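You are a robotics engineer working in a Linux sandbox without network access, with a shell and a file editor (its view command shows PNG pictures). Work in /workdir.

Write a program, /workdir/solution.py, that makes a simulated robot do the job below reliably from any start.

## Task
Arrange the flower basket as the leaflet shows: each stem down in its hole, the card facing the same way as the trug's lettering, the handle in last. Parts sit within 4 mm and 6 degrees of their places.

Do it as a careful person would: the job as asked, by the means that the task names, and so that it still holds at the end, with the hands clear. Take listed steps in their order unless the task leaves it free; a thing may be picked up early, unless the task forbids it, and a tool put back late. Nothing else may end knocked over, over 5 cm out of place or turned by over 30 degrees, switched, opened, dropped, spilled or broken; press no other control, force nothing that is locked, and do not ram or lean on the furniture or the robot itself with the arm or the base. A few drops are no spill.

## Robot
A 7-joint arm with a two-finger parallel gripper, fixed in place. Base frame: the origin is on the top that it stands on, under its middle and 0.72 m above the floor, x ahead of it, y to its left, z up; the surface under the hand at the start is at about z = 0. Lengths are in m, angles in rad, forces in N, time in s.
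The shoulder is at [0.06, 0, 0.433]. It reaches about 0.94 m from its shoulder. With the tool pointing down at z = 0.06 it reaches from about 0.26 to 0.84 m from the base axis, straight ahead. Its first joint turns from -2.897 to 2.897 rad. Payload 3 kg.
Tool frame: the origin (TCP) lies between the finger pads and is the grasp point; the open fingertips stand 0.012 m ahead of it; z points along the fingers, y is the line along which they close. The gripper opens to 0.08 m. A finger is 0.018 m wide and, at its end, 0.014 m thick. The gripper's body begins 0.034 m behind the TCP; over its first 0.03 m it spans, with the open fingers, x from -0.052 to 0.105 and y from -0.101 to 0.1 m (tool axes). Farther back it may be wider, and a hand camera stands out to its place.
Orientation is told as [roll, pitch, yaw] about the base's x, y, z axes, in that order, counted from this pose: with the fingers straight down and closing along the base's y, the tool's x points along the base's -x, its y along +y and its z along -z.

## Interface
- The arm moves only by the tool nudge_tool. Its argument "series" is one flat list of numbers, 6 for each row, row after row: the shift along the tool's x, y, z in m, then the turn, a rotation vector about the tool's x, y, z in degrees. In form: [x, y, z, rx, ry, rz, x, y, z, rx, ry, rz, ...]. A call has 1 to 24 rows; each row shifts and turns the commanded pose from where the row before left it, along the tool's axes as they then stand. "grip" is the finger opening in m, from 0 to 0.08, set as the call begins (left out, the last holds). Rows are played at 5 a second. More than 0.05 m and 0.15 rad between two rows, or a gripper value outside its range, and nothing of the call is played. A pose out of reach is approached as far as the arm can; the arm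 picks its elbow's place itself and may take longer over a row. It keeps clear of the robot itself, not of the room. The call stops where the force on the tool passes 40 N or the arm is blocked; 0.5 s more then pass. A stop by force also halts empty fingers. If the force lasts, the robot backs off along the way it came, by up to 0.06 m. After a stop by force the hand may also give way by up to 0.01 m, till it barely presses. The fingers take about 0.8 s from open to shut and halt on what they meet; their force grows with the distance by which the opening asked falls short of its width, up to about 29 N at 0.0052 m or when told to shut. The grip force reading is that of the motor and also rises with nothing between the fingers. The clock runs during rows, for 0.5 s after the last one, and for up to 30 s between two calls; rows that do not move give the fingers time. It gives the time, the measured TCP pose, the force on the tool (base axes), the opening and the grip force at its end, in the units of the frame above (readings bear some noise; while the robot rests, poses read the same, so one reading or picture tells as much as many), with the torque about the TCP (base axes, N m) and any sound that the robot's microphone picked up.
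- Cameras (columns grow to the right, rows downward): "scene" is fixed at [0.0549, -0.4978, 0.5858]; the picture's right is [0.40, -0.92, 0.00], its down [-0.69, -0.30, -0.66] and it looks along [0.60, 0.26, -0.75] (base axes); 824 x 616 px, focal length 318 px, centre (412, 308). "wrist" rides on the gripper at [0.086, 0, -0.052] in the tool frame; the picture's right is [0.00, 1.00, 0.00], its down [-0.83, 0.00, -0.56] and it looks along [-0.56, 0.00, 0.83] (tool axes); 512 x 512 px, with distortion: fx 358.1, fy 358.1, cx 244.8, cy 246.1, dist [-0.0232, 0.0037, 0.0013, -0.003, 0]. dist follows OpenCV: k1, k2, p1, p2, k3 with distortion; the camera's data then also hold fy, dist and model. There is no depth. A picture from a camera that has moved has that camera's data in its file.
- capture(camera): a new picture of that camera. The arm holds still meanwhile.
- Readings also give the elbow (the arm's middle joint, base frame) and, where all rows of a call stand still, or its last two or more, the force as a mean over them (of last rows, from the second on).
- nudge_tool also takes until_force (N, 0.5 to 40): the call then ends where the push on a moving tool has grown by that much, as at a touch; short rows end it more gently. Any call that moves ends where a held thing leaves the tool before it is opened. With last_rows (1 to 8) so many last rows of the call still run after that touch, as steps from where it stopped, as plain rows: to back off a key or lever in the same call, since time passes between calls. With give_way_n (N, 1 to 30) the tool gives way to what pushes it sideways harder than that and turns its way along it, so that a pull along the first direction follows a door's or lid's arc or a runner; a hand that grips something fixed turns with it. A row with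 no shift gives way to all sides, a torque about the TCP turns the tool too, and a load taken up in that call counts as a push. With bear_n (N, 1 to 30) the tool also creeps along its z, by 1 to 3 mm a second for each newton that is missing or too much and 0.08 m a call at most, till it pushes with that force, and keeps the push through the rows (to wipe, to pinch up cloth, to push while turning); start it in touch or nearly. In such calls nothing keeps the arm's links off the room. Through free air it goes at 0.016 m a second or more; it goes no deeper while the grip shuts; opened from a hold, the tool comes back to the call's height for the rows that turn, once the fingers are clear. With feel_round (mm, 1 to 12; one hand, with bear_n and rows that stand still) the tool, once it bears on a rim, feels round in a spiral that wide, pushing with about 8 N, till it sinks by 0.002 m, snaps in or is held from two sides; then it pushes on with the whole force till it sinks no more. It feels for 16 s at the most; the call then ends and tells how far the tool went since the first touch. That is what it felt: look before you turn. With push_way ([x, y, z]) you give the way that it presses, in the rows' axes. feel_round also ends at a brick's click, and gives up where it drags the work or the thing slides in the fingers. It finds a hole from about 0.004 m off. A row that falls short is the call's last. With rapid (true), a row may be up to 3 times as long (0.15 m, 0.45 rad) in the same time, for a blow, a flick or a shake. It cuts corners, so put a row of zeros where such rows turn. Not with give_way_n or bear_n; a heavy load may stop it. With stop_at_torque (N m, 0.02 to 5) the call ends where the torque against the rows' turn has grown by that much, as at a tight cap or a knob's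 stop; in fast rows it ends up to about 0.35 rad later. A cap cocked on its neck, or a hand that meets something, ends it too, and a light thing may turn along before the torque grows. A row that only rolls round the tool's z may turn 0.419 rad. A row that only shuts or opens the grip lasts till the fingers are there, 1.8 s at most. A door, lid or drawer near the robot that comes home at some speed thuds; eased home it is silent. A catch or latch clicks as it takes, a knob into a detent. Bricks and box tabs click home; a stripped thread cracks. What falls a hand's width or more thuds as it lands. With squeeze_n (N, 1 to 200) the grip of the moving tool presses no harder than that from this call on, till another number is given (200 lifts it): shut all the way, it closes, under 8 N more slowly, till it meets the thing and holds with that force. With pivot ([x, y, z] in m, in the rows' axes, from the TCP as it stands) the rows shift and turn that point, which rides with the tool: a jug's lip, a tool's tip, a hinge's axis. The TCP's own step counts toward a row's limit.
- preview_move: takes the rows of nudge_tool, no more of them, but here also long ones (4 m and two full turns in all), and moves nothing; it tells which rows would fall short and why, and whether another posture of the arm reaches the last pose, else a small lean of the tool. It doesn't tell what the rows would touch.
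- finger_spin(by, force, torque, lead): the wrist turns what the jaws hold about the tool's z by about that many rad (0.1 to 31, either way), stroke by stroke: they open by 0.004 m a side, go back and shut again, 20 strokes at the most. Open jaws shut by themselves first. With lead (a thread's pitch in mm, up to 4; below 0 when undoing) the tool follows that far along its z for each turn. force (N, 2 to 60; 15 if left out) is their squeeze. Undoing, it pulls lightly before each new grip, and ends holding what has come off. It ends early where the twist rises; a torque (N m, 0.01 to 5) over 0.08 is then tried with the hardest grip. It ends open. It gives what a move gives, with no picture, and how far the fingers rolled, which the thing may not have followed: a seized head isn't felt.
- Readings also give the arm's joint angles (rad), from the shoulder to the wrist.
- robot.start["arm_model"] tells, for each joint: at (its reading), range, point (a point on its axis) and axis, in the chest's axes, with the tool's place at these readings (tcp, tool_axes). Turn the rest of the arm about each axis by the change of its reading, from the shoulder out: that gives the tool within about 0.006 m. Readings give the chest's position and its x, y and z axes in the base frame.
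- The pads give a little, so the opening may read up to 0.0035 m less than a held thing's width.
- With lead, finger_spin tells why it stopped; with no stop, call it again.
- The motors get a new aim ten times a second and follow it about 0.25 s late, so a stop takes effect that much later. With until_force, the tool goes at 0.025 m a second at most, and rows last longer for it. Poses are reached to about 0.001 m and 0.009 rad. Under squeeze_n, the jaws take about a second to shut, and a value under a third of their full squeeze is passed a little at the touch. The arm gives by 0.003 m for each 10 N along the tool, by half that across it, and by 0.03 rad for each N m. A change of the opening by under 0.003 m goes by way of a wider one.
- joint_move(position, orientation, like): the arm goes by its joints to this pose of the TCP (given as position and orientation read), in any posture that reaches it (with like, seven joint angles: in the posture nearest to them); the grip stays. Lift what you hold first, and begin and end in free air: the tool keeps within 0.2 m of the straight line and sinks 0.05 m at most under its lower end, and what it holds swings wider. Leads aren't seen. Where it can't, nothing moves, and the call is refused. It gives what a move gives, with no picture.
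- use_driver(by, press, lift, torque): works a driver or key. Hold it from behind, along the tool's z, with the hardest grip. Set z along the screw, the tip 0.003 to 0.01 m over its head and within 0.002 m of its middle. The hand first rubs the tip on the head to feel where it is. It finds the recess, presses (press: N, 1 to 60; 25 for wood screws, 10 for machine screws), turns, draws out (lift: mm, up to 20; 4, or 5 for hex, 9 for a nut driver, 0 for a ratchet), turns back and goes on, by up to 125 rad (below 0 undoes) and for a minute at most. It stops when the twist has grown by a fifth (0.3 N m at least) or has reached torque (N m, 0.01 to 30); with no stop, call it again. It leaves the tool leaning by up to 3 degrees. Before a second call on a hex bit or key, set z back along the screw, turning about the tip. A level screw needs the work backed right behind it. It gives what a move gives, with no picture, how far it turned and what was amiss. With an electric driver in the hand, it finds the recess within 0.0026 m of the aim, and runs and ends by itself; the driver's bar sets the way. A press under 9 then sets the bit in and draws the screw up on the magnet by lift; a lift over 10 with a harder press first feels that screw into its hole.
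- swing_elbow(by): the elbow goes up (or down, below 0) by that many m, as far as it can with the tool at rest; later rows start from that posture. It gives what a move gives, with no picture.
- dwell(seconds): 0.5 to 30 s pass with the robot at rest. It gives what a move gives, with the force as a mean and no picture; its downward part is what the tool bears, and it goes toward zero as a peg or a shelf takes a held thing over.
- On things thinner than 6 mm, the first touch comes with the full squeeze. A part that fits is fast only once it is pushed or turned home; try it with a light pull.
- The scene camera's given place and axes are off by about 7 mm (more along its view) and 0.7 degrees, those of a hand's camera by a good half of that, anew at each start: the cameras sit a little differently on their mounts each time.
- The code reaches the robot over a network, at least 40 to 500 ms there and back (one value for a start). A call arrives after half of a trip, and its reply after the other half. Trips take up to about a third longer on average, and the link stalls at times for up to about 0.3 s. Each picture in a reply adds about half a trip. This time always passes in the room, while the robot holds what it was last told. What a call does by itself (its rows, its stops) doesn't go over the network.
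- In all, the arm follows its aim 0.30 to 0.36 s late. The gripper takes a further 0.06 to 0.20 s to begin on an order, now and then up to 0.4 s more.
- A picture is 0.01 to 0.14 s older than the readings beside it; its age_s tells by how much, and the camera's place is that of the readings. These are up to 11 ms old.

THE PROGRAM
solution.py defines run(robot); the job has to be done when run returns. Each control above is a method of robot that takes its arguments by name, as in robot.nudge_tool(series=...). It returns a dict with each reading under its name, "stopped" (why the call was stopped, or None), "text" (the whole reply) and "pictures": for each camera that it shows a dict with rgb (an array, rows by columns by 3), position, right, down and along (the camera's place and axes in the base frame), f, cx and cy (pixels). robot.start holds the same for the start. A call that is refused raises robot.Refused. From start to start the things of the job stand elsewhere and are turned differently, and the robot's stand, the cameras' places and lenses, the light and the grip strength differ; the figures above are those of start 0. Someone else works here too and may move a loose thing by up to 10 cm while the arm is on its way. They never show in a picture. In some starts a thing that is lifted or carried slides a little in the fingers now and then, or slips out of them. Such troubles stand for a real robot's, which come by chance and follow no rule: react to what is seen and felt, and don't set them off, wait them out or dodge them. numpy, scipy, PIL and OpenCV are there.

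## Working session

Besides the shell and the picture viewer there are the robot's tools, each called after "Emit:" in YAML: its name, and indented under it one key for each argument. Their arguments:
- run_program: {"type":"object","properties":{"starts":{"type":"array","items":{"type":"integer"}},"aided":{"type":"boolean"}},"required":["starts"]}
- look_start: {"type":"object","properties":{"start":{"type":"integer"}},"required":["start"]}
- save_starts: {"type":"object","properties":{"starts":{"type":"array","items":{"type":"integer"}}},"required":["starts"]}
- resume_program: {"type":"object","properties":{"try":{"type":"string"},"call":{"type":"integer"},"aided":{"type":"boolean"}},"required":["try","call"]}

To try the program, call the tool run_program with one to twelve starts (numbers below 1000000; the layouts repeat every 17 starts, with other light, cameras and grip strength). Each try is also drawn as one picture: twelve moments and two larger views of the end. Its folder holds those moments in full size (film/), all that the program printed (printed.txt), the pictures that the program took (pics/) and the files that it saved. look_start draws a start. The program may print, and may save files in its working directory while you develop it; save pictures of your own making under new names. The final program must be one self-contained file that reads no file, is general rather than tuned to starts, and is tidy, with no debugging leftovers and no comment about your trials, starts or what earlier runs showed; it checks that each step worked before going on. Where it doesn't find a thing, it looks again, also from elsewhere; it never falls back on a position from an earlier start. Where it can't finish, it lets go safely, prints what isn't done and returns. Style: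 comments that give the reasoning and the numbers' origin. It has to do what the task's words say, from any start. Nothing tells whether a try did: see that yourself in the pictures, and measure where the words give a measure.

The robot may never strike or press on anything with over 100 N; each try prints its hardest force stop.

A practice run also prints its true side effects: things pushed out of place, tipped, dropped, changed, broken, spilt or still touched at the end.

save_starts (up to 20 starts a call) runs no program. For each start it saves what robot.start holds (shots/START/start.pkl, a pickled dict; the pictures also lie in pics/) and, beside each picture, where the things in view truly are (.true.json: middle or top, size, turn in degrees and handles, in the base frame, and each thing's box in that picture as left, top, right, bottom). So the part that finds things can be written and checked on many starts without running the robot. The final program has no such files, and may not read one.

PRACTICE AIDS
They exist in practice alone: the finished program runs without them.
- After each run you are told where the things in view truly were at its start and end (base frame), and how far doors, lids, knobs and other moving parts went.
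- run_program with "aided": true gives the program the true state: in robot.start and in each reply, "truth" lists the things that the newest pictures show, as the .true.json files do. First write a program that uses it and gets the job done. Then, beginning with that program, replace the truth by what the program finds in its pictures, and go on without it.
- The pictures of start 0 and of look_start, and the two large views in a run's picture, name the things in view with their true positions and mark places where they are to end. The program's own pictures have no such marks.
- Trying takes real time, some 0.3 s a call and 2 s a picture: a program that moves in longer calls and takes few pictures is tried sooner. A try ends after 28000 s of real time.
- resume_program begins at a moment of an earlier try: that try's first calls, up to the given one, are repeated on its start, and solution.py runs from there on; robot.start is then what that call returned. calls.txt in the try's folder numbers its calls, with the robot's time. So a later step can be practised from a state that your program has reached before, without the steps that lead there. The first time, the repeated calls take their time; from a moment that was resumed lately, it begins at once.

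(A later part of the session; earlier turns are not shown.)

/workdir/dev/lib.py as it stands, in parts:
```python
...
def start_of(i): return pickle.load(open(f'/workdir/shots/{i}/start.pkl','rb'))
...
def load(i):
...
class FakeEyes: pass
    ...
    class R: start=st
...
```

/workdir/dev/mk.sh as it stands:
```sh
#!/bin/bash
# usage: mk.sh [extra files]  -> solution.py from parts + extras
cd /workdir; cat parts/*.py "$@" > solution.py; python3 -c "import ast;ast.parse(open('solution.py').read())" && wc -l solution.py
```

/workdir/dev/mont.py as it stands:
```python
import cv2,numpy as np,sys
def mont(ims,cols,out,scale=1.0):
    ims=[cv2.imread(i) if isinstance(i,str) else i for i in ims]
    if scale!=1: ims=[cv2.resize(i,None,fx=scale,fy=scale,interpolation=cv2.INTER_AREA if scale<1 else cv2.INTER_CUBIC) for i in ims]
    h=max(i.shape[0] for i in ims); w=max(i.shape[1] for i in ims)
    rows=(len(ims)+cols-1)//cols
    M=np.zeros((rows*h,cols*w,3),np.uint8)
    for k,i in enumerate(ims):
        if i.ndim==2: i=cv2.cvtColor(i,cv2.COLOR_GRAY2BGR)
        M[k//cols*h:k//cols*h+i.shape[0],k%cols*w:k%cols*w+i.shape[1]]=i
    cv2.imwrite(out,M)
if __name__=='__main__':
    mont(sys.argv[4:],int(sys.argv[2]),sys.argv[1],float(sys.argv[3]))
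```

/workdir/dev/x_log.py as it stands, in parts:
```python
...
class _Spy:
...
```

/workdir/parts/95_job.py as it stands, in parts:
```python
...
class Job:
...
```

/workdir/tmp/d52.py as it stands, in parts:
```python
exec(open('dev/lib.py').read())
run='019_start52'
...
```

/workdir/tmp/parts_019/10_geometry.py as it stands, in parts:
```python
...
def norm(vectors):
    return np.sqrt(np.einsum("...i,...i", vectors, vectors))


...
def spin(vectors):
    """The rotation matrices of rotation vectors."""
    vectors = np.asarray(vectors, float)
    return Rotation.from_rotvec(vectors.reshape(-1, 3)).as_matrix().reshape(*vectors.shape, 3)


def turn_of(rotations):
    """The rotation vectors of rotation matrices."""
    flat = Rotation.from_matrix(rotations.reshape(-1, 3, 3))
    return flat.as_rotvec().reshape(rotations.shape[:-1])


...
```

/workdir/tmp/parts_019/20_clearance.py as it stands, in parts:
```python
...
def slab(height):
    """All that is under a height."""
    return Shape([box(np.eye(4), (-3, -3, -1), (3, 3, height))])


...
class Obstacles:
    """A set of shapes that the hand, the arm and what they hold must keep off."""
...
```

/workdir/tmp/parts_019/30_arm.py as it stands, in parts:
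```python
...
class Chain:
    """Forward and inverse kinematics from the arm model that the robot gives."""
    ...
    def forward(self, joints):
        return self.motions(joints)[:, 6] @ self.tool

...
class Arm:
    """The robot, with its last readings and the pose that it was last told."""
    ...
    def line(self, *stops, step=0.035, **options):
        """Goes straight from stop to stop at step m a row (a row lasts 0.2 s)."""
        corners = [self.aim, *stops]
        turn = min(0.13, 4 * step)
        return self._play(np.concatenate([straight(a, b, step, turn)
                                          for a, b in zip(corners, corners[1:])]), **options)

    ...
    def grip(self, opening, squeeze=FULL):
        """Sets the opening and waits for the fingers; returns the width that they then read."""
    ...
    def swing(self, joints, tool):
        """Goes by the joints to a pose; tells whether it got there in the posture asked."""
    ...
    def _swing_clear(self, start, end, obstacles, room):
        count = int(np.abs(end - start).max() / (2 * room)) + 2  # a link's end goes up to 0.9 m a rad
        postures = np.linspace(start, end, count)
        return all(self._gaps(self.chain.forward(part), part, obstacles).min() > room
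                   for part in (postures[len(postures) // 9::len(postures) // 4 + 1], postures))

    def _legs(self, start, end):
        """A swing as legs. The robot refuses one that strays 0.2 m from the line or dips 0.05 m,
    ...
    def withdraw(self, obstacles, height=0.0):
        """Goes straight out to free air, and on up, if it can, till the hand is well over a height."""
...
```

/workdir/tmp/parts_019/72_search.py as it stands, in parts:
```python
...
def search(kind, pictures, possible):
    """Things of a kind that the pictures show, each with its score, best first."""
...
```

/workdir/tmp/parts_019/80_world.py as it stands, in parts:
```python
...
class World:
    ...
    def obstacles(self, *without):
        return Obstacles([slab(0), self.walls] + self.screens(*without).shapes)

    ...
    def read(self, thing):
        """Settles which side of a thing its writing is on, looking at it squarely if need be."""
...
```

```bash
cd /workdir; cat > tmp/ref.py <<'E'
import re,glob,numpy as np
np.set_printoptions(suppress=True,precision=2,linewidth=200)
for f in sorted(glob.glob('runs/01[79]_start*/log.txt')):
    L=open(f).read().split('\n')
    for i,l in enumerate(L):
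        if 'REFUSED joint' in l:
            g=lambda k:np.array(eval('['+re.search(k+r"': array\(\[([^\]]*)\]",l).group(1)+']'))
            n=[m for m in L[i+1:i+4] if 'went' in m]
            st=np.array(re.findall(r'-?\d+\.\d*',n[0].split('False')[-1]),float) if n else None
            print(f[5:16],l.split('joint_move')[1][:22],g('position'),st,'->',g('like'))
E
python3 tmp/ref.py | head -90
```

```text
017_start36  it found no way there [ 0.56 -0.07  0.35] None -> [ 0.09 -0.12 -0.32  2.61 -0.85  0.14  0.89]
017_start36  it found no way there [0.22 0.23 0.22] None -> [ 0.16  0.12  1.06  2.66  2.53 -0.42 -1.4 ]
017_start38  it found no way there [ 0.43 -0.3   0.08] None -> [-0.7   0.63  0.02  2.21 -0.1   0.57 -0.07]
017_start41  it found no way there [0.39 0.24 0.19] None -> [-0.17  0.19  0.73  2.69 -0.4   0.33 -3.58]
017_start41  it found no way there [0.43 0.29 0.22] None -> [-0.15  0.24  0.77  2.5  -0.35  0.5  -3.59]
017_start41  it found no way there [ 0.53 -0.17  0.41] None -> [-0.55 -0.28  0.24  2.58 -1.23  0.45 -0.34]
017_start42  it found no way there [0.28 0.38 0.26] None -> [ 0.8   0.38  0.12  2.04  0.24  1.46 -2.85]
017_start48  it found no way there [ 0.57 -0.04  0.29] None -> [ 0.66  0.09 -0.82  2.47 -1.54  0.17 -1.03]
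017_start48  it found no way there [ 0.15 -0.3   0.3 ] None -> [-0.26 -0.4  -0.88  2.69  2.53 -0.43 -1.33]
017_start48  it found no way there [ 0.47 -0.28  0.34] None -> [-0.42 -0.1  -0.05  2.62  1.05  0.06 -2.37]
017_start48  it found no way there [0.52 0.39 0.21] None -> [0.13 0.59 0.45 1.99 0.8  0.8  0.93]
017_start49  it found no way there [0.34 0.47 0.3 ] None -> [ 0.58  0.13  0.5   2.42  1.03  0.25 -1.8 ]
017_start49  it found no way there [0.31 0.39 0.19] None -> [ 2.35  0.67 -1.02  2.58  0.83  0.17  0.64]
017_start49  it found no way there [0.33 0.36 0.23] None -> [ 2.5   0.61 -1.25  2.66  0.78  0.22  0.59]
017_start50  it found no way there [0.32 0.37 0.19] None -> [ 1.78  0.27 -0.72  2.61  0.16  0.26  0.91]
017_start50  it found no way there [0.32 0.37 0.26] None -> [ 2.02 -0.01 -1.04  2.6  -0.31  0.47  1.23]
017_start50  it found no way there [0.36 0.47 0.3 ] None -> [ 1.41  1.09 -0.2   1.08 -0.72  2.31 -0.74]
019_start51  it found no way there [ 0.51 -0.67  0.34] [-1.32  0.48 -0.47  1.95  0.03  0.69 -1.01] -> [-1.07  1.07 -0.01  0.66  0.38  1.41  0.52]
019_start52  it found no way there [ 0.37 -0.01  0.19] [-0.35  0.56  0.1   2.1   0.12  0.33 -0.66] -> [ 0.34  0.23 -0.64  2.62 -2.31 -0.36  1.39]
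019_start52  it found no way there [0.4  0.02 0.25] [-0.35  0.4   0.1   2.13  0.12  0.46 -0.64] -> [ 0.71  0.16 -0.84  2.46 -2.66 -0.51  1.92]
019_start52  it found no way there [ 0.52 -0.01  0.28] [ 0.83  0.07 -1.11  2.66 -2.64 -0.39  1.72] -> [ 0.56 -0.04 -0.59  2.63 -1.53  0.41  0.64]
019_start52  it found no way there [0.4  0.01 0.3 ] [ 0.96 -0.03 -1.03  2.54 -2.45 -0.19  1.9 ] -> [ 0.29 -0.16 -0.06  2.59 -0.4   1.22 -0.45]
019_start52  it found no way there [ 0.61 -0.02  0.33] [ 0.92  0.14 -1.    2.32 -2.35 -0.37  1.89] -> [ 0.54  0.05 -0.54  2.4  -1.24  0.47  0.81]
019_start52  it found no way there [0.6  0.06 0.34] [ 1.08  0.06 -0.89  2.38 -2.57 -0.42  1.88] -> [ 0.6   0.01 -0.47  2.42 -1.37  0.44  0.82]
019_start52  it found no way there [0.59 0.14 0.36] [ 1.   -0.07 -0.94  2.38 -2.79 -0.5   1.95] -> [ 0.78 -0.01 -0.51  2.41 -1.61  0.44  0.9 ]
019_start52  it found no way there [0.4  0.02 0.25] [ 0.53  0.06 -0.52  2.45 -1.41  0.33  0.59] -> [ 0.82  0.18 -0.96  2.47 -2.62 -0.51  1.89]
019_start52  it found no way there [0.61 0.09 0.29] [ 0.54 -0.13 -0.49  2.48 -1.18  0.46  0.31] -> [ 0.98  0.37 -0.96  2.16 -2.21 -0.16  1.84]
019_start52  it found no way there [ 0.5  -0.21  0.23] [ 0.55  0.05 -0.47  2.63 -0.83  0.21  0.36] -> [ 0.56  0.68 -1.04  2.08 -2.66 -0.41  1.89]
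019_start52  it found no way there [ 0.33 -0.08  0.15] [ 0.51  0.06 -0.46  2.56 -0.63  0.53  0.24] -> [ 0.26  0.32 -0.74  2.67 -2.28 -0.26  1.22]
019_start56  it found no way there [0.45 0.26 0.34] [-0.14 -0.18  0.33  2.62  2.46 -0.26 -0.67] -> [ 0.4  -0.2   0.28  2.65  1.43  0.25 -1.44]
019_start56  it found no way there [0.21 0.48 0.47] [ 2.1  -0.55 -1.04  2.52  1.96 -0.29 -2.46] -> [ 1.79 -0.45 -0.53  2.6   0.92  0.32 -2.77]
019_start56  it found no way there [0.12 0.43 0.27] [0.5  0.58 0.38 2.22 0.59 0.42 1.08] -> [ 1.01  0.48  0.17  2.    0.53  1.66 -2.71]
019_start57  it found no way there [ 0.5  -0.2   0.29] [-1.16 -0.28 -0.57  2.64 -2.4  -0.41  1.28] -> [ 0.49 -0.01 -1.06  2.62 -1.11  0.04  0.76]
019_start57  it found no way there [ 0.27 -0.4   0.24] [-1.29 -0.29 -0.18  2.55 -2.51 -0.44  1.67] -> [ 0.37  0.29 -1.35  2.62 -1.    0.38  0.84]
019_start57  it found no way there [ 0.34 -0.38  0.24] [-1.59 -0.3   0.29  2.43 -2.52 -0.51  1.91] -> [ 0.3   0.3  -1.17  2.56 -1.06  0.35  1.01]
019_start57  it found no way there [ 0.33 -0.38  0.23] [-1.67 -0.3   0.4   2.43 -2.29 -0.43  1.85] -> [ 0.25  0.3  -1.11  2.56 -0.93  0.39  0.97]
019_start57  it found no way there [ 0.3  -0.39  0.22] [-1.65 -0.26  0.31  2.43 -2.12 -0.33  1.86] -> [ 0.2   0.31 -1.11  2.56 -0.8   0.43  0.93]
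019_start57  it found no way there [ 0.32 -0.39  0.24] [-1.81 -0.48  0.39  2.46 -2.2  -0.54  1.98] -> [ 0.13  0.21 -1.07  2.57 -0.86  0.34  1.01]
019_start58  it found no way there [0.49 0.08 0.26] [-1.85  0.22  1.84  2.7  -2.19 -0.19  1.69] -> [-0.73 -0.07  0.93  2.69 -1.08  0.38 -0.42]
019_start58  it found no way there [0.38 0.28 0.42] [ 0.66  0.49  0.3   2.12 -0.41  0.22 -2.93] -> [ 0.15 -0.35  0.31  2.48 -2.39 -0.39 -2.44]
019_start58  it found no way there [0.43 0.1  0.51] [ 0.66  0.37  0.17  2.17 -0.54  0.12 -2.88] -> [-0.18 -0.69  0.11  2.62 -2.25 -0.42 -2.18]
019_start58  it found no way there [0.41 0.36 0.37] [ 0.38  0.35  0.56  2.68 -0.91 -0.33 -3.3 ] -> [-0.69 -0.63  1.28  2.42 -1.87 -0.33 -1.12]
019_start59  it found no way there [0.28 0.38 0.25] [ 1.48  0.55 -0.3   1.78 -0.58  0.87  1.48] -> [ 0.8   0.39  0.12  2.04  0.24  1.46 -2.85]
019_start61  it found no way there [ 0.29 -0.2   0.33] [ 0.02  0.15 -0.33  2.47 -0.    0.16 -2.76] -> [-0.61 -0.21 -0.02  2.56 -0.13  1.4  -1.05]
019_start66  it found no way there [0.53 0.39 0.57] [ 0.45  0.25  0.58  2.1   2.41 -0.4  -0.98] -> [ 0.39 -0.2   0.32  2.21  1.42  0.35 -2.08]
019_start72  it found no way there [ 0.52 -0.02  0.16] [ 0.22  0.13  0.14  2.34  1.75 -0.17 -2.16] -> [-0.98  0.5   0.8   2.47  2.26  0.36 -1.44]
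```

```bash
cd /workdir; cp -r parts tmp/parts_c5 2>/dev/null; cat dev/x_run.py; cat > dev/x_exp.py <<'E'


def _exp(self):
    arm, world = self.arm, self.world
    _S['cap']=1e9
    ob = Obstacles(world.obstacles().shapes + [slab(0.25)])
    arm.withdraw(world.obstacles(), 0.3)
    rng = np.random.default_rng(5); data = []
    t0=_time.time()
    while len(data) < 330 and _time.time()-t0<900:
        now = arm.joints
        q = now + rng.normal(0, 1, 7) * (0.4, 0.25, 0.5, 0.3, 1.0, 0.5, 1.2)
        q[5] = rng.uniform(-0.5, 1.0)
        if rng.random() < 0.15: q[6] = rng.uniform(-3.5, 2.0)
        if (q < arm.chain.low + 0.07).any() or (q > arm.chain.high - 0.07).any() or q[1] < -0.7 or q[3] > 2.68 or abs(q[2])>1.6 or q[3]<1.7: continue
        tool = arm.chain.forward(q[None])[0]
        if tool[2, 2] > 0 or tool[2,3]>0.6: continue
        if len(arm._legs(now, q)) > 1 or not arm._swing_clear(now, q, ob, 0.025): continue
        ok = arm.swing(q, tool)
        data.append((now, q, ok, arm.joints))
        if len(data) % 20 == 0: _pickle.dump(data, open('swings.pkl', 'wb'))
    _pickle.dump(data, open('swings.pkl', 'wb'))
Job.build = _exp
E
dev/mk.sh dev/x_log.py dev/x_cache.py dev/x_run.py dev/x_exp.py
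```

```text
def nm(h):
    H=h.tool; lean=np.degrees(np.arccos(np.clip(-H[2,2],-1,1)))*(1 if H[2,0]<1e-6 else -1)
    return ('rim' if abs(H[2,1])>0.95 else '%d'%round(lean))+'/w%.0f/z%.0f/o%.0f%s'%(1000*h.width,1000*h.point[2],1000*h.opening,'R'*h.rough)
def _key(start): return '%.4f %.4f %.3f'%(start['position'][0],start['position'][1],start['pictures']['wrist']['f'])
def run(robot):
    robot=_Spy(robot); job=Job(robot); world=job.world
    try:
        C=_pickle.loads(_CACHE).get(_key(robot.start)) if '_CACHE' in globals() else None
        if C:
            K={k.name:k for k in (*PARTS,TRUG,RACK,BOARD,LEAFLET)}
            world.things=[Thing(K[n],np.array(f)) for n,f in C['things']]; world.walls=Shape([(np.array(a),np.array(b)) for a,b in C['walls']]); world.unseen=0.08
            job.eyes.wrist.error=np.array(C['error']); job.eyes.wrist.balance=np.array(C['balance'])
        else:
            world.survey(); _dump(world,'world.pkl')
        for t in world.things: note('START',t)
        job.build()
    except Exception as e: note(_tb.format_exc()); print('EXC',repr(e)[:100])
    try: job.finish()
    except Exception as e: note(_tb.format_exc()); print('EXC2',repr(e)[:100])
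    for t in world.things: note('FINAL',t)
    note('cpu',_time.process_time())
    print('undone',len(job.basket.undone()) if world.all_of(TRUG) else 12,'cpu %.0f'%_time.process_time(),'calls',_S['calls'])
    _dump(world,'end.pkl')
2870 solution.py
```

Emit:
run_program:
  starts: [1]

```text
start 1: the program ran to its end; ended at 353 s after 103 calls; force stops 0; side effects: none; picture: runs/020_start1/film.png
truly, at the start (base frame, m): blue wooden trug middle [0.363, 0.003, 0.025], turned -51.0 degrees; green foam brick middle [0.619, -0.2, 0.037], turned 107.0 degrees; red chenille rose middle [0.196, 0.021, 0.015], turned -34.0 degrees; red chenille rose middle [0.317, 0.316, 0.01], turned 13.0 degrees; pink chenille rose middle [0.301, -0.043, 0.015], turned 89.0 degrees; pink chenille rose middle [0.206, 0.442, 0.015], turned -111.0 degrees; white chenille daisy middle [0.39, 0.206, 0.012], turned -170.0 degrees; white chenille daisy middle [0.203, 0.114, 0.016], turned -50.0 degrees; chenille lavender sprig middle [0.196, 0.346, 0.081], turned -45.0 degrees; chenille lavender sprig middle [0.266, 0.273, 0.081], turned -45.0 degrees; chenille sunflower middle [0.124, 0.398, 0.019], turned -156.0 degrees; greeting card pick middle [0.688, -0.155, 0.045], turned -74.0 degrees; cane handle middle [0.733, -0.142, 0.109], turned -74.0 degrees; flower board middle [0.179, 0.257, 0.017], turned -45.0 degrees; basket leaflet middle [0.5, 0.302, 0.133], turned -45.0 degrees
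truly, at the end (base frame, m): blue wooden trug middle [0.363, 0.003, 0.025], turned -51.0 degrees; green foam brick middle [0.619, -0.2, 0.037], turned 107.0 degrees; red chenille rose middle [0.196, 0.021, 0.015], turned -34.0 degrees; red chenille rose middle [0.317, 0.316, 0.01], turned 13.0 degrees; pink chenille rose middle [0.301, -0.043, 0.015], turned 89.0 degrees; pink chenille rose middle [0.206, 0.442, 0.015], turned -111.0 degrees; white chenille daisy middle [0.39, 0.206, 0.012], turned -170.0 degrees; white chenille daisy middle [0.203, 0.114, 0.016], turned -50.0 degrees; chenille lavender sprig middle [0.196, 0.346, 0.081], turned -45.0 degrees; chenille lavender sprig middle [0.266, 0.273, 0.081], turned -45.0 degrees; chenille sunflower middle [0.124, 0.398, 0.019], turned -156.0 degrees; greeting card pick middle [0.688, -0.155, 0.045], turned -74.0 degrees; cane handle middle [0.733, -0.142, 0.109], turned -74.0 degrees
undone 12 cpu 799 calls 103
```

```bash
cd /workdir; cat > tmp/sw.py <<'E'
import pickle,numpy as np,sys
np.set_printoptions(suppress=True,precision=2,linewidth=200)
D=pickle.load(open(sys.argv[1]+'/swings.pkl','rb'))
print(len(D), sum(d[2] for d in D))
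same=[d for d in D if d[0][5]*d[1][5]>0]; diff=[d for d in D if d[0][5]*d[1][5]<=0]
print('same sign',len(same),sum(d[2] for d in same),'diff',len(diff),sum(d[2] for d in diff))
for a,q,ok,r in D:
    if not ok or np.abs(r-q).max()>0.15 or a[5]*q[5]<0: print(int(ok),a,q,np.round(r-q,2) if ok else '')
E
python3 tmp/sw.py runs/020_start1 | head -70
```

```text
102 102
same sign 62 62 diff 40 40
1 [ 1.15 -0.36  0.03  2.62  0.01  0.88  1.17] [ 0.76 -0.41 -0.62  2.63 -0.03 -0.01 -0.09] [ 0.01 -0.   -0.02 -0.   -0.07  0.01  0.06]
1 [ 0.77 -0.41 -0.64  2.63 -0.09 -0.01 -0.03] [ 1.31 -0.51 -0.55  2.62  0.52  0.7  -0.22] [-0.03  0.01  0.03 -0.    0.03  0.01 -0.02]
1 [ 0.35 -0.02 -1.34  2.1   0.51  0.23 -2.49] [ 0.13 -0.01 -0.98  2.19  1.38 -0.17 -1.9 ] [ 0.11 -0.01 -0.11  0.01 -0.06 -0.01  0.06]
1 [ 0.24 -0.02 -1.08  2.2   1.32 -0.18 -1.84] [ 0.29  0.16 -1.54  2.1   2.11  0.06  0.01] [ 0.    0.01 -0.01  0.   -0.    0.    0.01]
1 [ 0.69 -0.11 -0.38  2.28  0.1   0.74  1.96] [ 0.98  0.12 -1.04  2.33  1.81 -0.24  1.04] [ 0.01 -0.   -0.01  0.01 -0.04 -0.    0.04]
1 [ 1.05  0.74 -1.14  2.15  1.64 -0.17  0.02] [ 0.66  0.99 -1.42  2.3   2.41 -0.23 -2.46] [ 0.   -0.01  0.03  0.04 -0.17 -0.01  0.19]
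1 [ 0.66  0.98 -1.4   2.34  2.24 -0.24 -2.27] [ 0.31  0.75 -1.43  2.09  2.55  0.04 -0.21] [ 0.01  0.01 -0.    0.01 -0.04  0.01  0.06]
1 [ 0.27  0.82 -1.49  2.39  2.41  0.65 -0.81] [ 0.54  0.81 -1.08  1.99  1.33 -0.15 -0.44] [ 0.01  0.02 -0.02 -0.    0.01  0.02  0.01]
1 [ 0.43  0.96 -1.15  2.3   1.35 -0.41 -2.65] [ 0.5   0.74 -1.36  2.21  1.96  0.46 -1.2 ] [-0.01 -0.02  0.01 -0.   -0.   -0.01 -0.01]
1 [ 0.5   0.72 -1.35  2.21  1.96  0.45 -1.21] [ 0.92  0.48 -1.03  1.96  0.76 -0.25 -2.03] [ 0.02  0.01 -0.04  0.01 -0.07  0.01  0.08]
1 [ 0.59  0.18 -0.91  2.06  2.22 -0.37  1.5 ] [ 0.44  0.32 -1.15  2.27  0.26  0.33  0.88] [ 0.01  0.   -0.01  0.    0.01 -0.   -0.01]
1 [ 0.25  0.72 -1.58  2.29  1.25  0.58  1.6 ] [ 0.46  0.99 -1.41  2.28  0.77 -0.4  -3.11] [ 0.23 -0.74 -0.21 -0.1  -2.83  1.01  2.13]
1 [ 0.68  0.25 -1.62  2.18 -2.06  0.61 -0.98] [ 1.27  0.62 -1.5   2.08 -2.65 -0.33 -1.47] [-0.    0.01 -0.01  0.    0.04 -0.01 -0.04]
1 [ 1.43  0.06 -0.49  2.32 -2.38 -0.37 -0.98] [ 1.8   0.23 -0.37  1.91 -2.18  0.03 -0.72] [-0.07 -0.01  0.07  0.01  0.03  0.01 -0.05]
1 [ 1.61  0.29  0.44  1.83  2.04  0.73 -2.5 ] [ 1.73  0.4   0.24  2.    1.45 -0.43 -0.85] [ 0.01  0.   -0.01 -0.01  0.04  0.   -0.03]
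1 [ 1.04  0.32  0.79  2.06 -1.47 -0.33 -0.36] [ 1.18  0.59  1.33  1.89 -0.58  0.89 -0.3 ] [ 0.   -0.01 -0.01  0.    0.02 -0.01 -0.01]
1 [ 1.18  0.58  1.32  1.9  -0.56  0.88 -0.31] [ 1.47  0.76  0.96  1.89  0.17 -0.01 -0.94] [-0.01  0.01  0.    0.   -0.05  0.    0.04]
1 [ 1.46  0.77  0.96  1.89  0.12 -0.   -0.9 ] [ 1.3   0.45  0.77  1.92 -0.02  0.18 -0.73] [-0.01  0.    0.01 -0.   -0.    0.   -0.  ]
1 [ 1.29  0.46  0.78  1.92 -0.02  0.18 -0.74] [ 1.1   0.68  1.39  1.75  1.5  -0.35 -0.81] [ 0.01 -0.05 -0.04  0.02 -0.02  0.04  0.06]
1 [ 1.2   0.72  1.21  1.8   2.23  0.02 -0.67] [ 1.23  0.58  1.33  1.78  1.87 -0.46  0.69] [-0.  0.  0.  0. -0. -0. -0.]
1 [ 1.23  0.58  1.33  1.78  1.87 -0.46  0.68] [ 1.58  0.54  0.8   1.86  1.97  0.29 -1.34] [-0.01  0.    0.01 -0.   -0.   -0.01 -0.  ]
1 [ 0.73  0.73  1.21  1.97  1.03  0.12 -1.85] [ 1.06  0.73  1.3   1.94  0.36 -0.19 -2.27] [ 0. -0. -0. -0. -0.  0.  0.]
1 [ 1.05  0.56  0.87  1.98  0.05 -0.43 -3.15] [ 1.29  0.95  1.48  2.11 -0.58  0.7  -2.92] [-0.    0.01  0.   -0.   -0.03  0.    0.02]
1 [1.13 0.63 1.5  1.82 0.34 0.44 0.13] [ 1.3   0.64  0.64  1.79  0.3  -0.34 -0.25] [ 0.01 -0.   -0.02  0.   -0.05  0.    0.05]
1 [ 0.91  0.55  0.93  2.02 -0.29 -0.43  0.76] [ 0.68  0.44  1.57  2.25 -0.11  0.44 -2.88] [-0.    0.03  0.    0.   -0.07  0.    0.05]
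1 [ 0.49  0.57  1.46  2.23  1.02  0.71 -0.16] [ 0.22  0.27  1.53  2.22  0.3  -0.05 -0.33] [-0.01  0.01  0.01  0.   -0.02  0.    0.01]
1 [ 0.21  0.28  1.54  2.22  0.29 -0.05 -0.32] [ 0.54  0.76  1.59  2.04  0.27 -0.19 -3.06] [-0.    0.   -0.03  0.01 -0.17 -0.    0.16]
1 [ 0.54  0.76  1.56  2.05  0.1  -0.19 -2.9 ] [ 0.98  1.07  1.34  1.77 -0.28  0.99 -3.34] [-0.    0.01  0.01  0.   -0.02  0.    0.01]
1 [ 0.88  1.29  1.47  1.71 -1.7   0.7  -1.36] [ 1.51  1.37  1.55  1.81 -2.1  -0.05  1.18] [-0.    0.05  0.02  0.02  0.04  0.04 -0.08]
1 [ 1.51  1.42  1.57  1.83 -2.06 -0.01  1.1 ] [ 1.45  1.42  1.5   1.89 -1.68  0.54  0.72] [ 0.   -0.06 -0.03 -0.    0.04 -0.05 -0.  ]
1 [ 0.38  1.28  1.52  2.12 -0.8   0.89  1.5 ] [ 0.66  1.06  1.32  2.15 -1.64 -0.49  0.4 ] [-0.    0.01  0.    0.01  0.01  0.01 -0.02]
1 [ 0.65  1.07  1.32  2.16 -1.63 -0.48  0.38] [ 0.14  1.46  1.47  2.09 -2.34  0.39 -1.42] [ 0.01 -0.04 -0.01 -0.01 -0.02 -0.03  0.05]
1 [ 0.14  1.38  1.39  2.47 -1.74  0.38 -2.89] [-0.43  1.08  1.44  2.6  -1.29 -0.3  -2.82] [ 0.01 -0.03 -0.01 -0.03 -0.1  -0.02  0.11]
1 [-0.49  1.    1.55  2.38 -2.33 -0.41 -1.03] [-0.11  0.72  1.45  2.32 -1.24  0.42  1.12] [-0.01  0.02  0.01  0.   -0.02  0.01  0.01]
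1 [-0.04  0.66  1.58  2.17 -2.15  0.35  0.99] [ 0.33  0.64  1.47  2.52  0.05 -0.15  1.84] [ 0.    0.   -0.03 -0.   -0.14 -0.    0.11]
1 [ 1.31  0.57  0.86  1.98 -1.6  -0.4  -0.93] [ 0.37  0.68  1.42  1.94 -2.25  0.39 -0.44] [ 0.01 -0.02 -0.01 -0.   -0.   -0.02  0.02]
1 [ 0.43  0.34  1.17  2.38 -0.5   0.09 -0.09] [ 0.71  0.44  1.09  2.18 -2.36 -0.41  0.56] [ 0.02 -0.02 -0.04  0.02  0.08 -0.01 -0.08]
1 [-0.46  0.35  1.54  2.1  -2.36 -0.47 -0.27] [ 0.04  0.11  1.45  2.34 -1.54  0.38 -0.22] [ 0.03 -0.03 -0.03  0.    0.02 -0.02 -0.01]
1 [ 0.06  0.08  1.41  2.34 -1.52  0.36 -0.23] [ 0.33 -0.13  1.41  2.41 -0.96 -0.46 -0.37] [ 0.02  0.01 -0.02  0.    0.01  0.01 -0.01]
1 [-0.03 -0.35  0.97  2.38 -2.17 -0.36 -1.34] [ 0.42  0.06  1.47  2.26 -0.05  0.19 -0.17] [-0.02  0.01  0.02  0.   -0.02  0.    0.01]
1 [ 0.34  0.38  1.26  2.13 -0.06  0.21  1.34] [ 1.12  0.12  0.46  2.4  -0.53 -0.26  2.  ] [-0.19  0.01  0.24  0.02  0.23  0.01 -0.21]
1 [ 0.93  0.12  0.71  2.42 -0.3  -0.25  1.79] [0.84 0.37 0.87 2.02 0.41 0.13 1.44] [ 0.   -0.   -0.   -0.    0.01  0.   -0.02]
```

```bash
cd /workdir; awk '$2>560 && $2<600' runs/019_start52/calls.txt; cat > dev/x_exp.py <<'E'


def run(robot):
    robot=_Spy(robot); arm=Arm(robot); ch=arm.chain
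    a=arm.joints.copy(); print('at',a.round(2),arm.tool[:3,3])
    q=np.array([0.561,-0.042,-0.586,2.627,-1.527,0.41,0.642])
    def tr(q,name,like=None):
        s=arm.joints.copy(); T=ch.forward(np.linspace(s,q,21)); P=T[:,:3,3]
        dev=norm(P-np.linspace(P[0],P[-1],21)).max(); dip=min(P[0,2],P[-1,2])-P[:,2].min()
        ok=arm.swing(q if like is None else like,T[-1]); print(name,ok,s.round(2),q.round(2),'dev %.3f dip %.3f'%(dev,dip),P[-1].round(2),(arm.joints-q).round(2) if ok else '')
        return ok
    def back():
        if np.abs(arm.joints-a).max()>0.1 and not tr(a,' back'):
            for f in (3,2,1): tr(arm.joints+(a-arm.joints)/f,'  part')
    tr(q,'full'); back()
    for f in (0.3,0.5,0.7): tr(a+f*(q-a),'frac%.1f'%f); back()
    for j in (4,5):
        b=q.copy(); b[j]=a[j]; b[6]=a[6] if j==4 else b[6]; tr(b,'keep%d'%j); back()
    b=q.copy(); b[1]-=0.3; tr(b,'higher'); back()
    b=q.copy(); b[3]-=0.3; tr(b,'unfolded'); back()
    b=q.copy(); b[5]=0.9; tr(b,'j6 0.9'); back()
E
dev/mk.sh dev/x_log.py dev/x_exp.py
```

```text
215 560.6 s nudge_tool
216 561.9 s joint_move
217 563.7 s nudge_tool
218 565.6 s nudge_tool
219 570.7 s nudge_tool
220 573.2 s nudge_tool
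221 577.6 s nudge_tool
222 580.6 s nudge_tool
223 587.6 s nudge_tool
224 591.6 s nudge_tool
225 591.7 s capture
226 592.9 s nudge_tool
227 595.6 s nudge_tool
228 595.7 s capture
229 598.1 s nudge_tool
230 598.2 s capture
231 599.3 s nudge_tool
2842 solution.py
```

Emit:
resume_program:
  try: "019_start52"
  call: 218

```text
start 52: the program ran to its end; ended at 580 s after 12 calls; force stops 0; side effects: basket card is still touched; picture: runs/021_start52/film.png
truly, at the start (base frame, m): blue wooden trug middle [0.363, 0.003, 0.025], turned -51.0 degrees; green foam brick middle [0.619, -0.2, 0.037], turned 107.0 degrees; red chenille rose middle [0.196, 0.021, 0.015], turned -34.0 degrees; red chenille rose middle [0.317, 0.316, 0.01], turned 13.0 degrees; pink chenille rose middle [0.301, -0.043, 0.015], turned 89.0 degrees; pink chenille rose middle [0.206, 0.442, 0.015], turned -111.0 degrees; white chenille daisy middle [0.39, 0.206, 0.012], turned -170.0 degrees; white chenille daisy middle [0.203, 0.114, 0.016], turned -50.0 degrees; chenille lavender sprig middle [0.196, 0.346, 0.081], turned -45.0 degrees; chenille lavender sprig middle [0.266, 0.273, 0.081], turned -45.0 degrees; chenille sunflower middle [0.124, 0.398, 0.019], turned -156.0 degrees; greeting card pick middle [0.688, -0.155, 0.045], turned -74.0 degrees; cane handle middle [0.733, -0.142, 0.109], turned -74.0 degrees; handle board middle [0.666, -0.162, 0.018], turned -74.0 degrees
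truly, at the end (base frame, m): blue wooden trug middle [0.363, 0.003, 0.025], turned -51.0 degrees; green foam brick middle [0.364, 0.002, 0.041], turned 129.0 degrees; red chenille rose middle [0.317, 0.316, 0.01], turned 13.0 degrees; pink chenille rose middle [0.301, -0.043, 0.015], turned 89.0 degrees; pink chenille rose middle [0.206, 0.442, 0.015], turned -111.0 degrees; white chenille daisy middle [0.39, 0.206, 0.012], turned -170.0 degrees; white chenille daisy middle [0.203, 0.114, 0.016], turned -50.0 degrees; chenille lavender sprig middle [0.196, 0.346, 0.081], turned -45.0 degrees; chenille lavender sprig middle [0.266, 0.273, 0.081], turned -45.0 degrees; chenille sunflower middle [0.124, 0.398, 0.019], turned -156.0 degrees; greeting card pick middle [0.342, -0.012, 0.199], turned -53.0 degrees; cane handle middle [0.734, -0.143, 0.109], turned -74.0 degrees; basket leaflet middle [0.5, 0.302, 0.133], turned -45.0 degrees; flower board middle [0.179, 0.257, 0.017], turned -45.0 degrees; handle board middle [0.666, -0.162, 0.018], turned -74.0 degrees
at [ 0.83  0.08 -1.11  2.66 -2.64 -0.4   1.73] [ 0.3402 -0.0139  0.2275]
full False [ 0.83  0.08 -1.11  2.66 -2.64 -0.4   1.73] [ 0.56 -0.04 -0.59  2.63 -1.53  0.41  0.64] dev 0.043 dip 0.001 [ 0.52 -0.01  0.28] 
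frac0.3 True [ 0.83  0.08 -1.11  2.66 -2.64 -0.4   1.73] [ 0.75  0.04 -0.95  2.65 -2.31 -0.15  1.4 ] dev 0.004 dip 0.001 [0.42 0.01 0.23] [-0.07 -0.    0.07  0.    0.02  0.   -0.02]
 back True [ 0.68  0.04 -0.88  2.66 -2.29 -0.15  1.38] [ 0.83  0.08 -1.11  2.66 -2.64 -0.4   1.73] dev 0.004 dip 0.001 [ 0.34 -0.01  0.23] [-0.03 -0.01  0.02  0.   -0.    0.01  0.01]
frac0.5 False [ 0.8   0.07 -1.08  2.66 -2.65 -0.39  1.74] [ 0.7   0.02 -0.85  2.64 -2.08  0.01  1.19] dev 0.011 dip 0.001 [0.46 0.01 0.24] 
frac0.7 False [ 0.8   0.07 -1.08  2.66 -2.65 -0.39  1.74] [ 0.64 -0.01 -0.74  2.64 -1.86  0.17  0.97] dev 0.021 dip 0.001 [0.5  0.01 0.26] 
keep4 True [ 0.8   0.07 -1.08  2.66 -2.65 -0.39  1.74] [ 0.56 -0.04 -0.59  2.63 -2.64  0.41  1.73] dev 0.025 dip 0.006 [ 0.52 -0.01  0.28] [ 0.02  0.   -0.02  0.   -0.    0.    0.  ]
 back True [ 0.58 -0.04 -0.6   2.63 -2.65  0.41  1.73] [ 0.83  0.08 -1.11  2.66 -2.64 -0.4   1.73] dev 0.026 dip 0.006 [ 0.34 -0.01  0.23] [-0.02 -0.01  0.03  0.   -0.01  0.01  0.01]
keep5 True [ 0.8   0.07 -1.08  2.66 -2.65 -0.39  1.74] [ 0.56 -0.04 -0.59  2.63 -1.53 -0.4   0.64] dev 0.022 dip 0.000 [0.49 0.15 0.34] [ 0.16 -0.   -0.15 -0.   -0.01  0.01  0.01]
 back True [ 0.72 -0.05 -0.74  2.62 -1.53 -0.38  0.65] [ 0.83  0.08 -1.11  2.66 -2.64 -0.4   1.73] dev 0.021 dip 0.000 [ 0.34 -0.01  0.23] [ 0.02 -0.   -0.02  0.   -0.01  0.01  0.01]
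higher False [ 0.85  0.08 -1.12  2.66 -2.65 -0.39  1.74] [ 0.56 -0.34 -0.59  2.63 -1.53  0.41  0.64] dev 0.056 dip 0.000 [0.54 0.01 0.4 ] 
unfolded False [ 0.85  0.08 -1.12  2.66 -2.65 -0.39  1.74] [ 0.56 -0.04 -0.59  2.33 -1.53  0.41  0.64] dev 0.053 dip 0.000 [ 0.64 -0.02  0.41] 
j6 0.9 False [ 0.85  0.08 -1.12  2.66 -2.65 -0.39  1.74] [ 0.56 -0.04 -0.59  2.63 -1.53  0.9   0.64] dev 0.075 dip 0.004 [ 0.5  -0.12  0.29]
```

```bash
cd /workdir; cat > dev/x_exp.py <<'E'


def run(robot):
    _S['cap']=1e9
    robot=_Spy(robot); arm=Arm(robot); ch=arm.chain
    a=arm.joints.copy()
    def tr(q):
        return arm.swing(q,ch.forward(q[None])[0])
    def back():
        if np.abs(arm.joints-a).max()>0.08 and not tr(a):
            b=arm.joints.copy(); b[5]=a[5]
            if not (tr(b) and tr(a)): print('lost')
    for phase in ('card','empty'):
        if phase=='empty': arm.grip(0.06); arm.line(arm.aim); arm.line(arm.aim)
        for j7 in (0.64,1.74):
            print(phase,'j7',j7)
            for j6 in (-0.3,-0.1,0.1,0.4,0.9):
                row=''
                for j5 in (-2.6,-2.2,-1.8,-1.4,-0.8):
                    q=np.array([0.561,-0.042,-0.586,2.627,j5,j6,j7]); ok=tr(q)
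                    row+=' %4s'%('%.2f'%np.abs(arm.joints-q).max() if ok else '-'); back()
                print('%5.1f'%j6,row)
E
dev/mk.sh dev/x_log.py dev/x_exp.py
```

```text
2843 solution.py
```

Emit:
resume_program:
  try: "019_start52"
  call: 218

```text
start 52: the program ran to its end; ended at 920 s after 194 calls; force stops 0; side effects: none; picture: runs/022_start52/film.png
truly, at the start (base frame, m): blue wooden trug middle [0.363, 0.003, 0.025], turned -51.0 degrees; green foam brick middle [0.619, -0.2, 0.037], turned 107.0 degrees; red chenille rose middle [0.196, 0.021, 0.015], turned -34.0 degrees; red chenille rose middle [0.317, 0.316, 0.01], turned 13.0 degrees; pink chenille rose middle [0.301, -0.043, 0.015], turned 89.0 degrees; pink chenille rose middle [0.206, 0.442, 0.015], turned -111.0 degrees; white chenille daisy middle [0.39, 0.206, 0.012], turned -170.0 degrees; white chenille daisy middle [0.203, 0.114, 0.016], turned -50.0 degrees; chenille lavender sprig middle [0.196, 0.346, 0.081], turned -45.0 degrees; chenille lavender sprig middle [0.266, 0.273, 0.081], turned -45.0 degrees; chenille sunflower middle [0.124, 0.398, 0.019], turned -156.0 degrees; greeting card pick middle [0.688, -0.155, 0.045], turned -74.0 degrees; cane handle middle [0.733, -0.142, 0.109], turned -74.0 degrees; handle board middle [0.666, -0.162, 0.018], turned -74.0 degrees
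truly, at the end (base frame, m): blue wooden trug middle [0.363, 0.003, 0.025], turned -51.0 degrees; green foam brick middle [0.364, 0.002, 0.041], turned 129.0 degrees; red chenille rose middle [0.317, 0.316, 0.01], turned 13.0 degrees; pink chenille rose middle [0.3, -0.036, 0.01], turned 78.0 degrees; pink chenille rose middle [0.206, 0.442, 0.015], turned -111.0 degrees; white chenille daisy middle [0.39, 0.206, 0.012], turned -170.0 degrees; white chenille daisy middle [0.203, 0.114, 0.016], turned -50.0 degrees; chenille lavender sprig middle [0.196, 0.346, 0.081], turned -45.0 degrees; chenille lavender sprig middle [0.266, 0.273, 0.081], turned -45.0 degrees; chenille sunflower middle [0.124, 0.398, 0.019], turned -156.0 degrees; greeting card pick middle [0.297, -0.043, 0.011], turned -37.0 degrees; cane handle middle [0.734, -0.143, 0.109], turned -74.0 degrees; basket leaflet middle [0.5, 0.302, 0.133], turned -45.0 degrees; flower board middle [0.179, 0.257, 0.017], turned -45.0 degrees; handle board middle [0.666, -0.162, 0.018], turned -74.0 degrees
card j7 0.64
 -0.3     - 0.09 0.04 0.02 0.08
 -0.1     -    -    -    -    -
  0.1     -    -    -    -    -
  0.4     -    -    -    -    -
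  0.9     -    -    -    -    -
card j7 1.74
 -0.3  0.26 0.10 0.02 0.05    -
 -0.1  0.13 0.21    -    -    -
  0.1  0.03 0.01    -    -    -
  0.4  0.04 0.01 0.03    -    -
  0.9     -    - 0.19    -    -
empty j7 0.64
 -0.3  0.21 0.28 0.16 0.10 0.13
 -0.1  0.06 0.10 0.05 0.08 0.04
  0.1  0.03 0.03 0.15 0.19 0.05
  0.4  0.04 0.02 0.16 0.04 0.19
  0.9  0.05 0.17 0.04 0.01 0.03
empty j7 1.74
 -0.3  0.03 0.06 0.03 0.03 0.16
 -0.1  0.22 0.16 0.08 0.04 0.05
  0.1  0.03 0.02 0.02 0.01 0.01
  0.4  0.01 0.02 0.14 0.01 0.10
  0.9  0.01 0.02 0.01 0.02 0.07
```

```bash
cd /workdir; cat > tmp/sw2.py <<'E'
exec(open('dev/lib.py').read())
ch=Chain(start_of(1)); a=np.array([0.82,0.075,-1.1,2.66,-2.64,-0.395,1.735])
tab={0.64:['-oooo','-----','-----','-----','-----'],1.74:['oooo-','oo---','oo---','ooo--','--o--']}
rows=[]
for j7 in tab:
  for j6,r in zip((-0.3,-0.1,0.1,0.4,0.9),tab[j7]):
    for j5,c in zip((-2.6,-2.2,-1.8,-1.4,-0.8),r):
        rows.append((c,np.array([0.561,-0.042,-0.586,2.627,j5,j6,j7])))
q=np.array([0.561,-0.042,-0.586,2.627,-1.527,0.41,0.642])
rows+=[('o',a+0.3*(q-a)),('-',a+0.5*(q-a)),('-',a+0.7*(q-a))]
out=[]
for c,q in rows:
    T=ch.forward(np.linspace(a,q,41)); R=T[:,:3,:3]
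    tot=turn_of(R[0].T@R[-1]); S=R[0]@spin(np.linspace(0,1,41)[:,None]*tot)
    dev=norm(turn_of(np.swapaxes(S,1,2)@R)).max()
    up=R[:,2,:]   # world up in tool axes
    tilt0=np.arccos(np.clip(up@up[0],-1,1)); tilt1=np.arccos(np.clip(up@up[-1],-1,1))
    tz=np.arccos(-R[:,2,2])
    out.append((c,dev,norm(tot),tilt0.max(),tilt0[-1],tilt0.max()-tilt0[-1],np.minimum(tilt0,tilt1).max(),tz.max(),tz.max()-max(tz[0],tz[-1]),np.abs(q-a).max(),*q[4:]))
print('  dev  tot  tilt0max tiltend over minmax tzmax tzover dq')
for o in sorted(out,key=lambda o:o[4]): print(o[0],np.round(o[1:],2))
E
export OMP_NUM_THREADS=1; python3 -W ignore tmp/sw2.py
```

```text
  dev  tot  tilt0max tiltend over minmax tzmax tzover dq
o [ 0.01  0.28  0.2   0.2   0.    0.1   0.34  0.    0.51 -2.6  -0.3   1.74]
- [ 0.21  1.72  0.35  0.22  0.13  0.16  0.5   0.14  1.84 -0.8   0.4   1.74]
o [ 0.02  0.27  0.27  0.27  0.    0.13  0.37  0.    0.33 -2.31 -0.15  1.41]
- [ 0.26  0.7   0.38  0.29  0.1   0.18  0.5   0.14  1.84 -0.8   0.4   0.64]
o [ 0.01  0.34  0.3   0.3   0.    0.15  0.45  0.    0.51 -2.2  -0.3   1.74]
- [ 0.17  0.66  0.38  0.33  0.04  0.16  0.52  0.04  1.84 -0.8   0.1   0.64]
- [ 0.03  1.32  0.35  0.35  0.    0.18  0.34  0.    1.1  -2.6  -0.3   0.64]
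o [ 0.01  0.42  0.35  0.35  0.    0.18  0.5   0.    0.51 -2.2  -0.1   1.74]
o [ 0.01  0.39  0.36  0.36  0.    0.18  0.47  0.    0.51 -2.6  -0.1   1.74]
o [ 0.04  0.97  0.38  0.38  0.    0.2   0.45  0.    1.1  -2.2  -0.3   0.64]
- [ 0.03  0.72  0.39  0.39  0.    0.2   0.54  0.    0.84 -1.8  -0.1   1.74]
- [ 0.09  1.12  0.39  0.39  0.    0.21  0.54  0.    1.24 -1.4   0.1   1.74]
- [ 0.15  1.67  0.41  0.4   0.01  0.29  0.52  0.04  1.84 -0.8   0.1   1.74]
- [ 0.05  0.41  0.41  0.41  0.    0.21  0.49  0.    0.56 -2.08  0.01  1.19]
- [ 0.05  0.79  0.42  0.42  0.    0.21  0.58  0.    0.84 -1.8   0.1   1.74]
o [ 0.02  0.69  0.44  0.44  0.    0.22  0.57  0.    0.84 -1.8  -0.3   1.74]
- [ 0.13  1.23  0.45  0.44  0.    0.22  0.59  0.    1.24 -1.4   0.4   1.74]
- [ 0.13  0.45  0.45  0.45  0.    0.24  0.54  0.    1.24 -1.4   0.1   0.64]
o [ 0.05  0.68  0.45  0.45  0.    0.23  0.57  0.    1.1  -1.8  -0.3   0.64]
- [ 0.08  0.46  0.45  0.45  0.    0.23  0.58  0.    1.24 -1.4  -0.1   0.64]
- [ 0.06  1.08  0.46  0.46  0.    0.25  0.58  0.    1.24 -1.4  -0.1   1.74]
- [ 0.07  0.64  0.46  0.46  0.    0.24  0.54  0.    1.1  -1.8  -0.1   0.64]
- [ 0.11  0.7   0.47  0.47  0.    0.23  0.63  0.    1.84 -0.8  -0.1   0.64]
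o [ 0.02  0.56  0.48  0.48  0.    0.24  0.61  0.    0.51 -2.2   0.1   1.74]
- [ 0.32  1.88  0.48  0.48  0.    0.24  0.62  0.02  1.84 -0.8   0.9   1.74]
- [ 0.06  0.96  0.48  0.48  0.    0.26  0.5   0.    1.1  -2.2  -0.1   0.64]
- [ 0.05  1.33  0.52  0.52  0.    0.28  0.47  0.    1.1  -2.6  -0.1   0.64]
- [ 0.1   0.52  0.52  0.52  0.    0.27  0.58  0.    0.78 -1.86  0.17  0.97]
o [ 0.06  0.54  0.53  0.53  0.    0.26  0.67  0.    1.24 -1.4  -0.3   0.64]
- [ 0.1   0.66  0.54  0.54  0.    0.29  0.58  0.    1.1  -1.8   0.1   0.64]
o [ 0.02  0.55  0.54  0.54  0.    0.27  0.64  0.    0.51 -2.6   0.1   1.74]
- [ 0.2   0.58  0.57  0.57  0.    0.33  0.59  0.    1.24 -1.4   0.4   0.64]
- [ 0.1   1.66  0.58  0.58  0.    0.36  0.63  0.    1.84 -0.8  -0.1   1.74]
o [ 0.04  1.08  0.58  0.58  0.    0.3   0.67  0.    1.24 -1.4  -0.3   1.74]
o [ 0.08  0.97  0.59  0.59  0.    0.3   0.73  0.    0.84 -1.8   0.4   1.74]
- [ 0.08  1.    0.63  0.63  0.    0.34  0.61  0.    1.1  -2.2   0.1   0.64]
- [ 0.43  0.98  0.64  0.64  0.    0.47  0.62  0.02  1.84 -0.8   0.9   0.64]
o [ 0.08  0.79  0.64  0.64  0.    0.32  0.79  0.    1.84 -0.8  -0.3   0.64]
- [ 0.07  1.36  0.7   0.7   0.    0.38  0.64  0.    1.1  -2.6   0.1   0.64]
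o [ 0.03  0.81  0.72  0.72  0.    0.36  0.83  0.    0.8  -2.2   0.4   1.74]
- [ 0.17  0.79  0.74  0.74  0.    0.41  0.73  0.    1.1  -1.8   0.4   0.64]
- [ 0.06  1.67  0.76  0.76  0.    0.43  0.79  0.    1.84 -0.8  -0.3   1.74]
- [ 0.2   1.53  0.79  0.79  0.    0.39  0.91  0.    1.3  -1.4   0.9   1.74]
o [ 0.03  0.83  0.83  0.83  0.    0.4   0.91  0.    0.8  -2.6   0.4   1.74]
- [ 0.13  1.11  0.88  0.88  0.    0.47  0.83  0.    1.1  -2.2   0.4   0.64]
- [ 0.34  0.98  0.94  0.94  0.    0.54  0.91  0.    1.3  -1.4   0.9   0.64]
- [ 0.11  1.46  0.99  0.99  0.    0.53  0.91  0.    1.1  -2.6   0.4   0.64]
o [ 0.12  1.36  0.99  0.99  0.    0.49  1.1   0.    1.3  -1.8   0.9   1.74]
- [ 0.28  1.15  1.14  1.14  0.    0.61  1.1   0.    1.3  -1.8   0.9   0.64]
- [ 0.06  1.28  1.17  1.17  0.    0.58  1.26  0.    1.3  -2.2   0.9   1.74]
- [ 0.04  1.31  1.31  1.31  0.    0.65  1.38  0.    1.3  -2.6   0.9   1.74]
- [ 0.23  1.4   1.32  1.32  0.    0.69  1.26  0.    1.3  -2.2   0.9   0.64]
- [ 0.18  1.71  1.47  1.47  0.    0.77  1.38  0.    1.3  -2.6   0.9   0.64]
```

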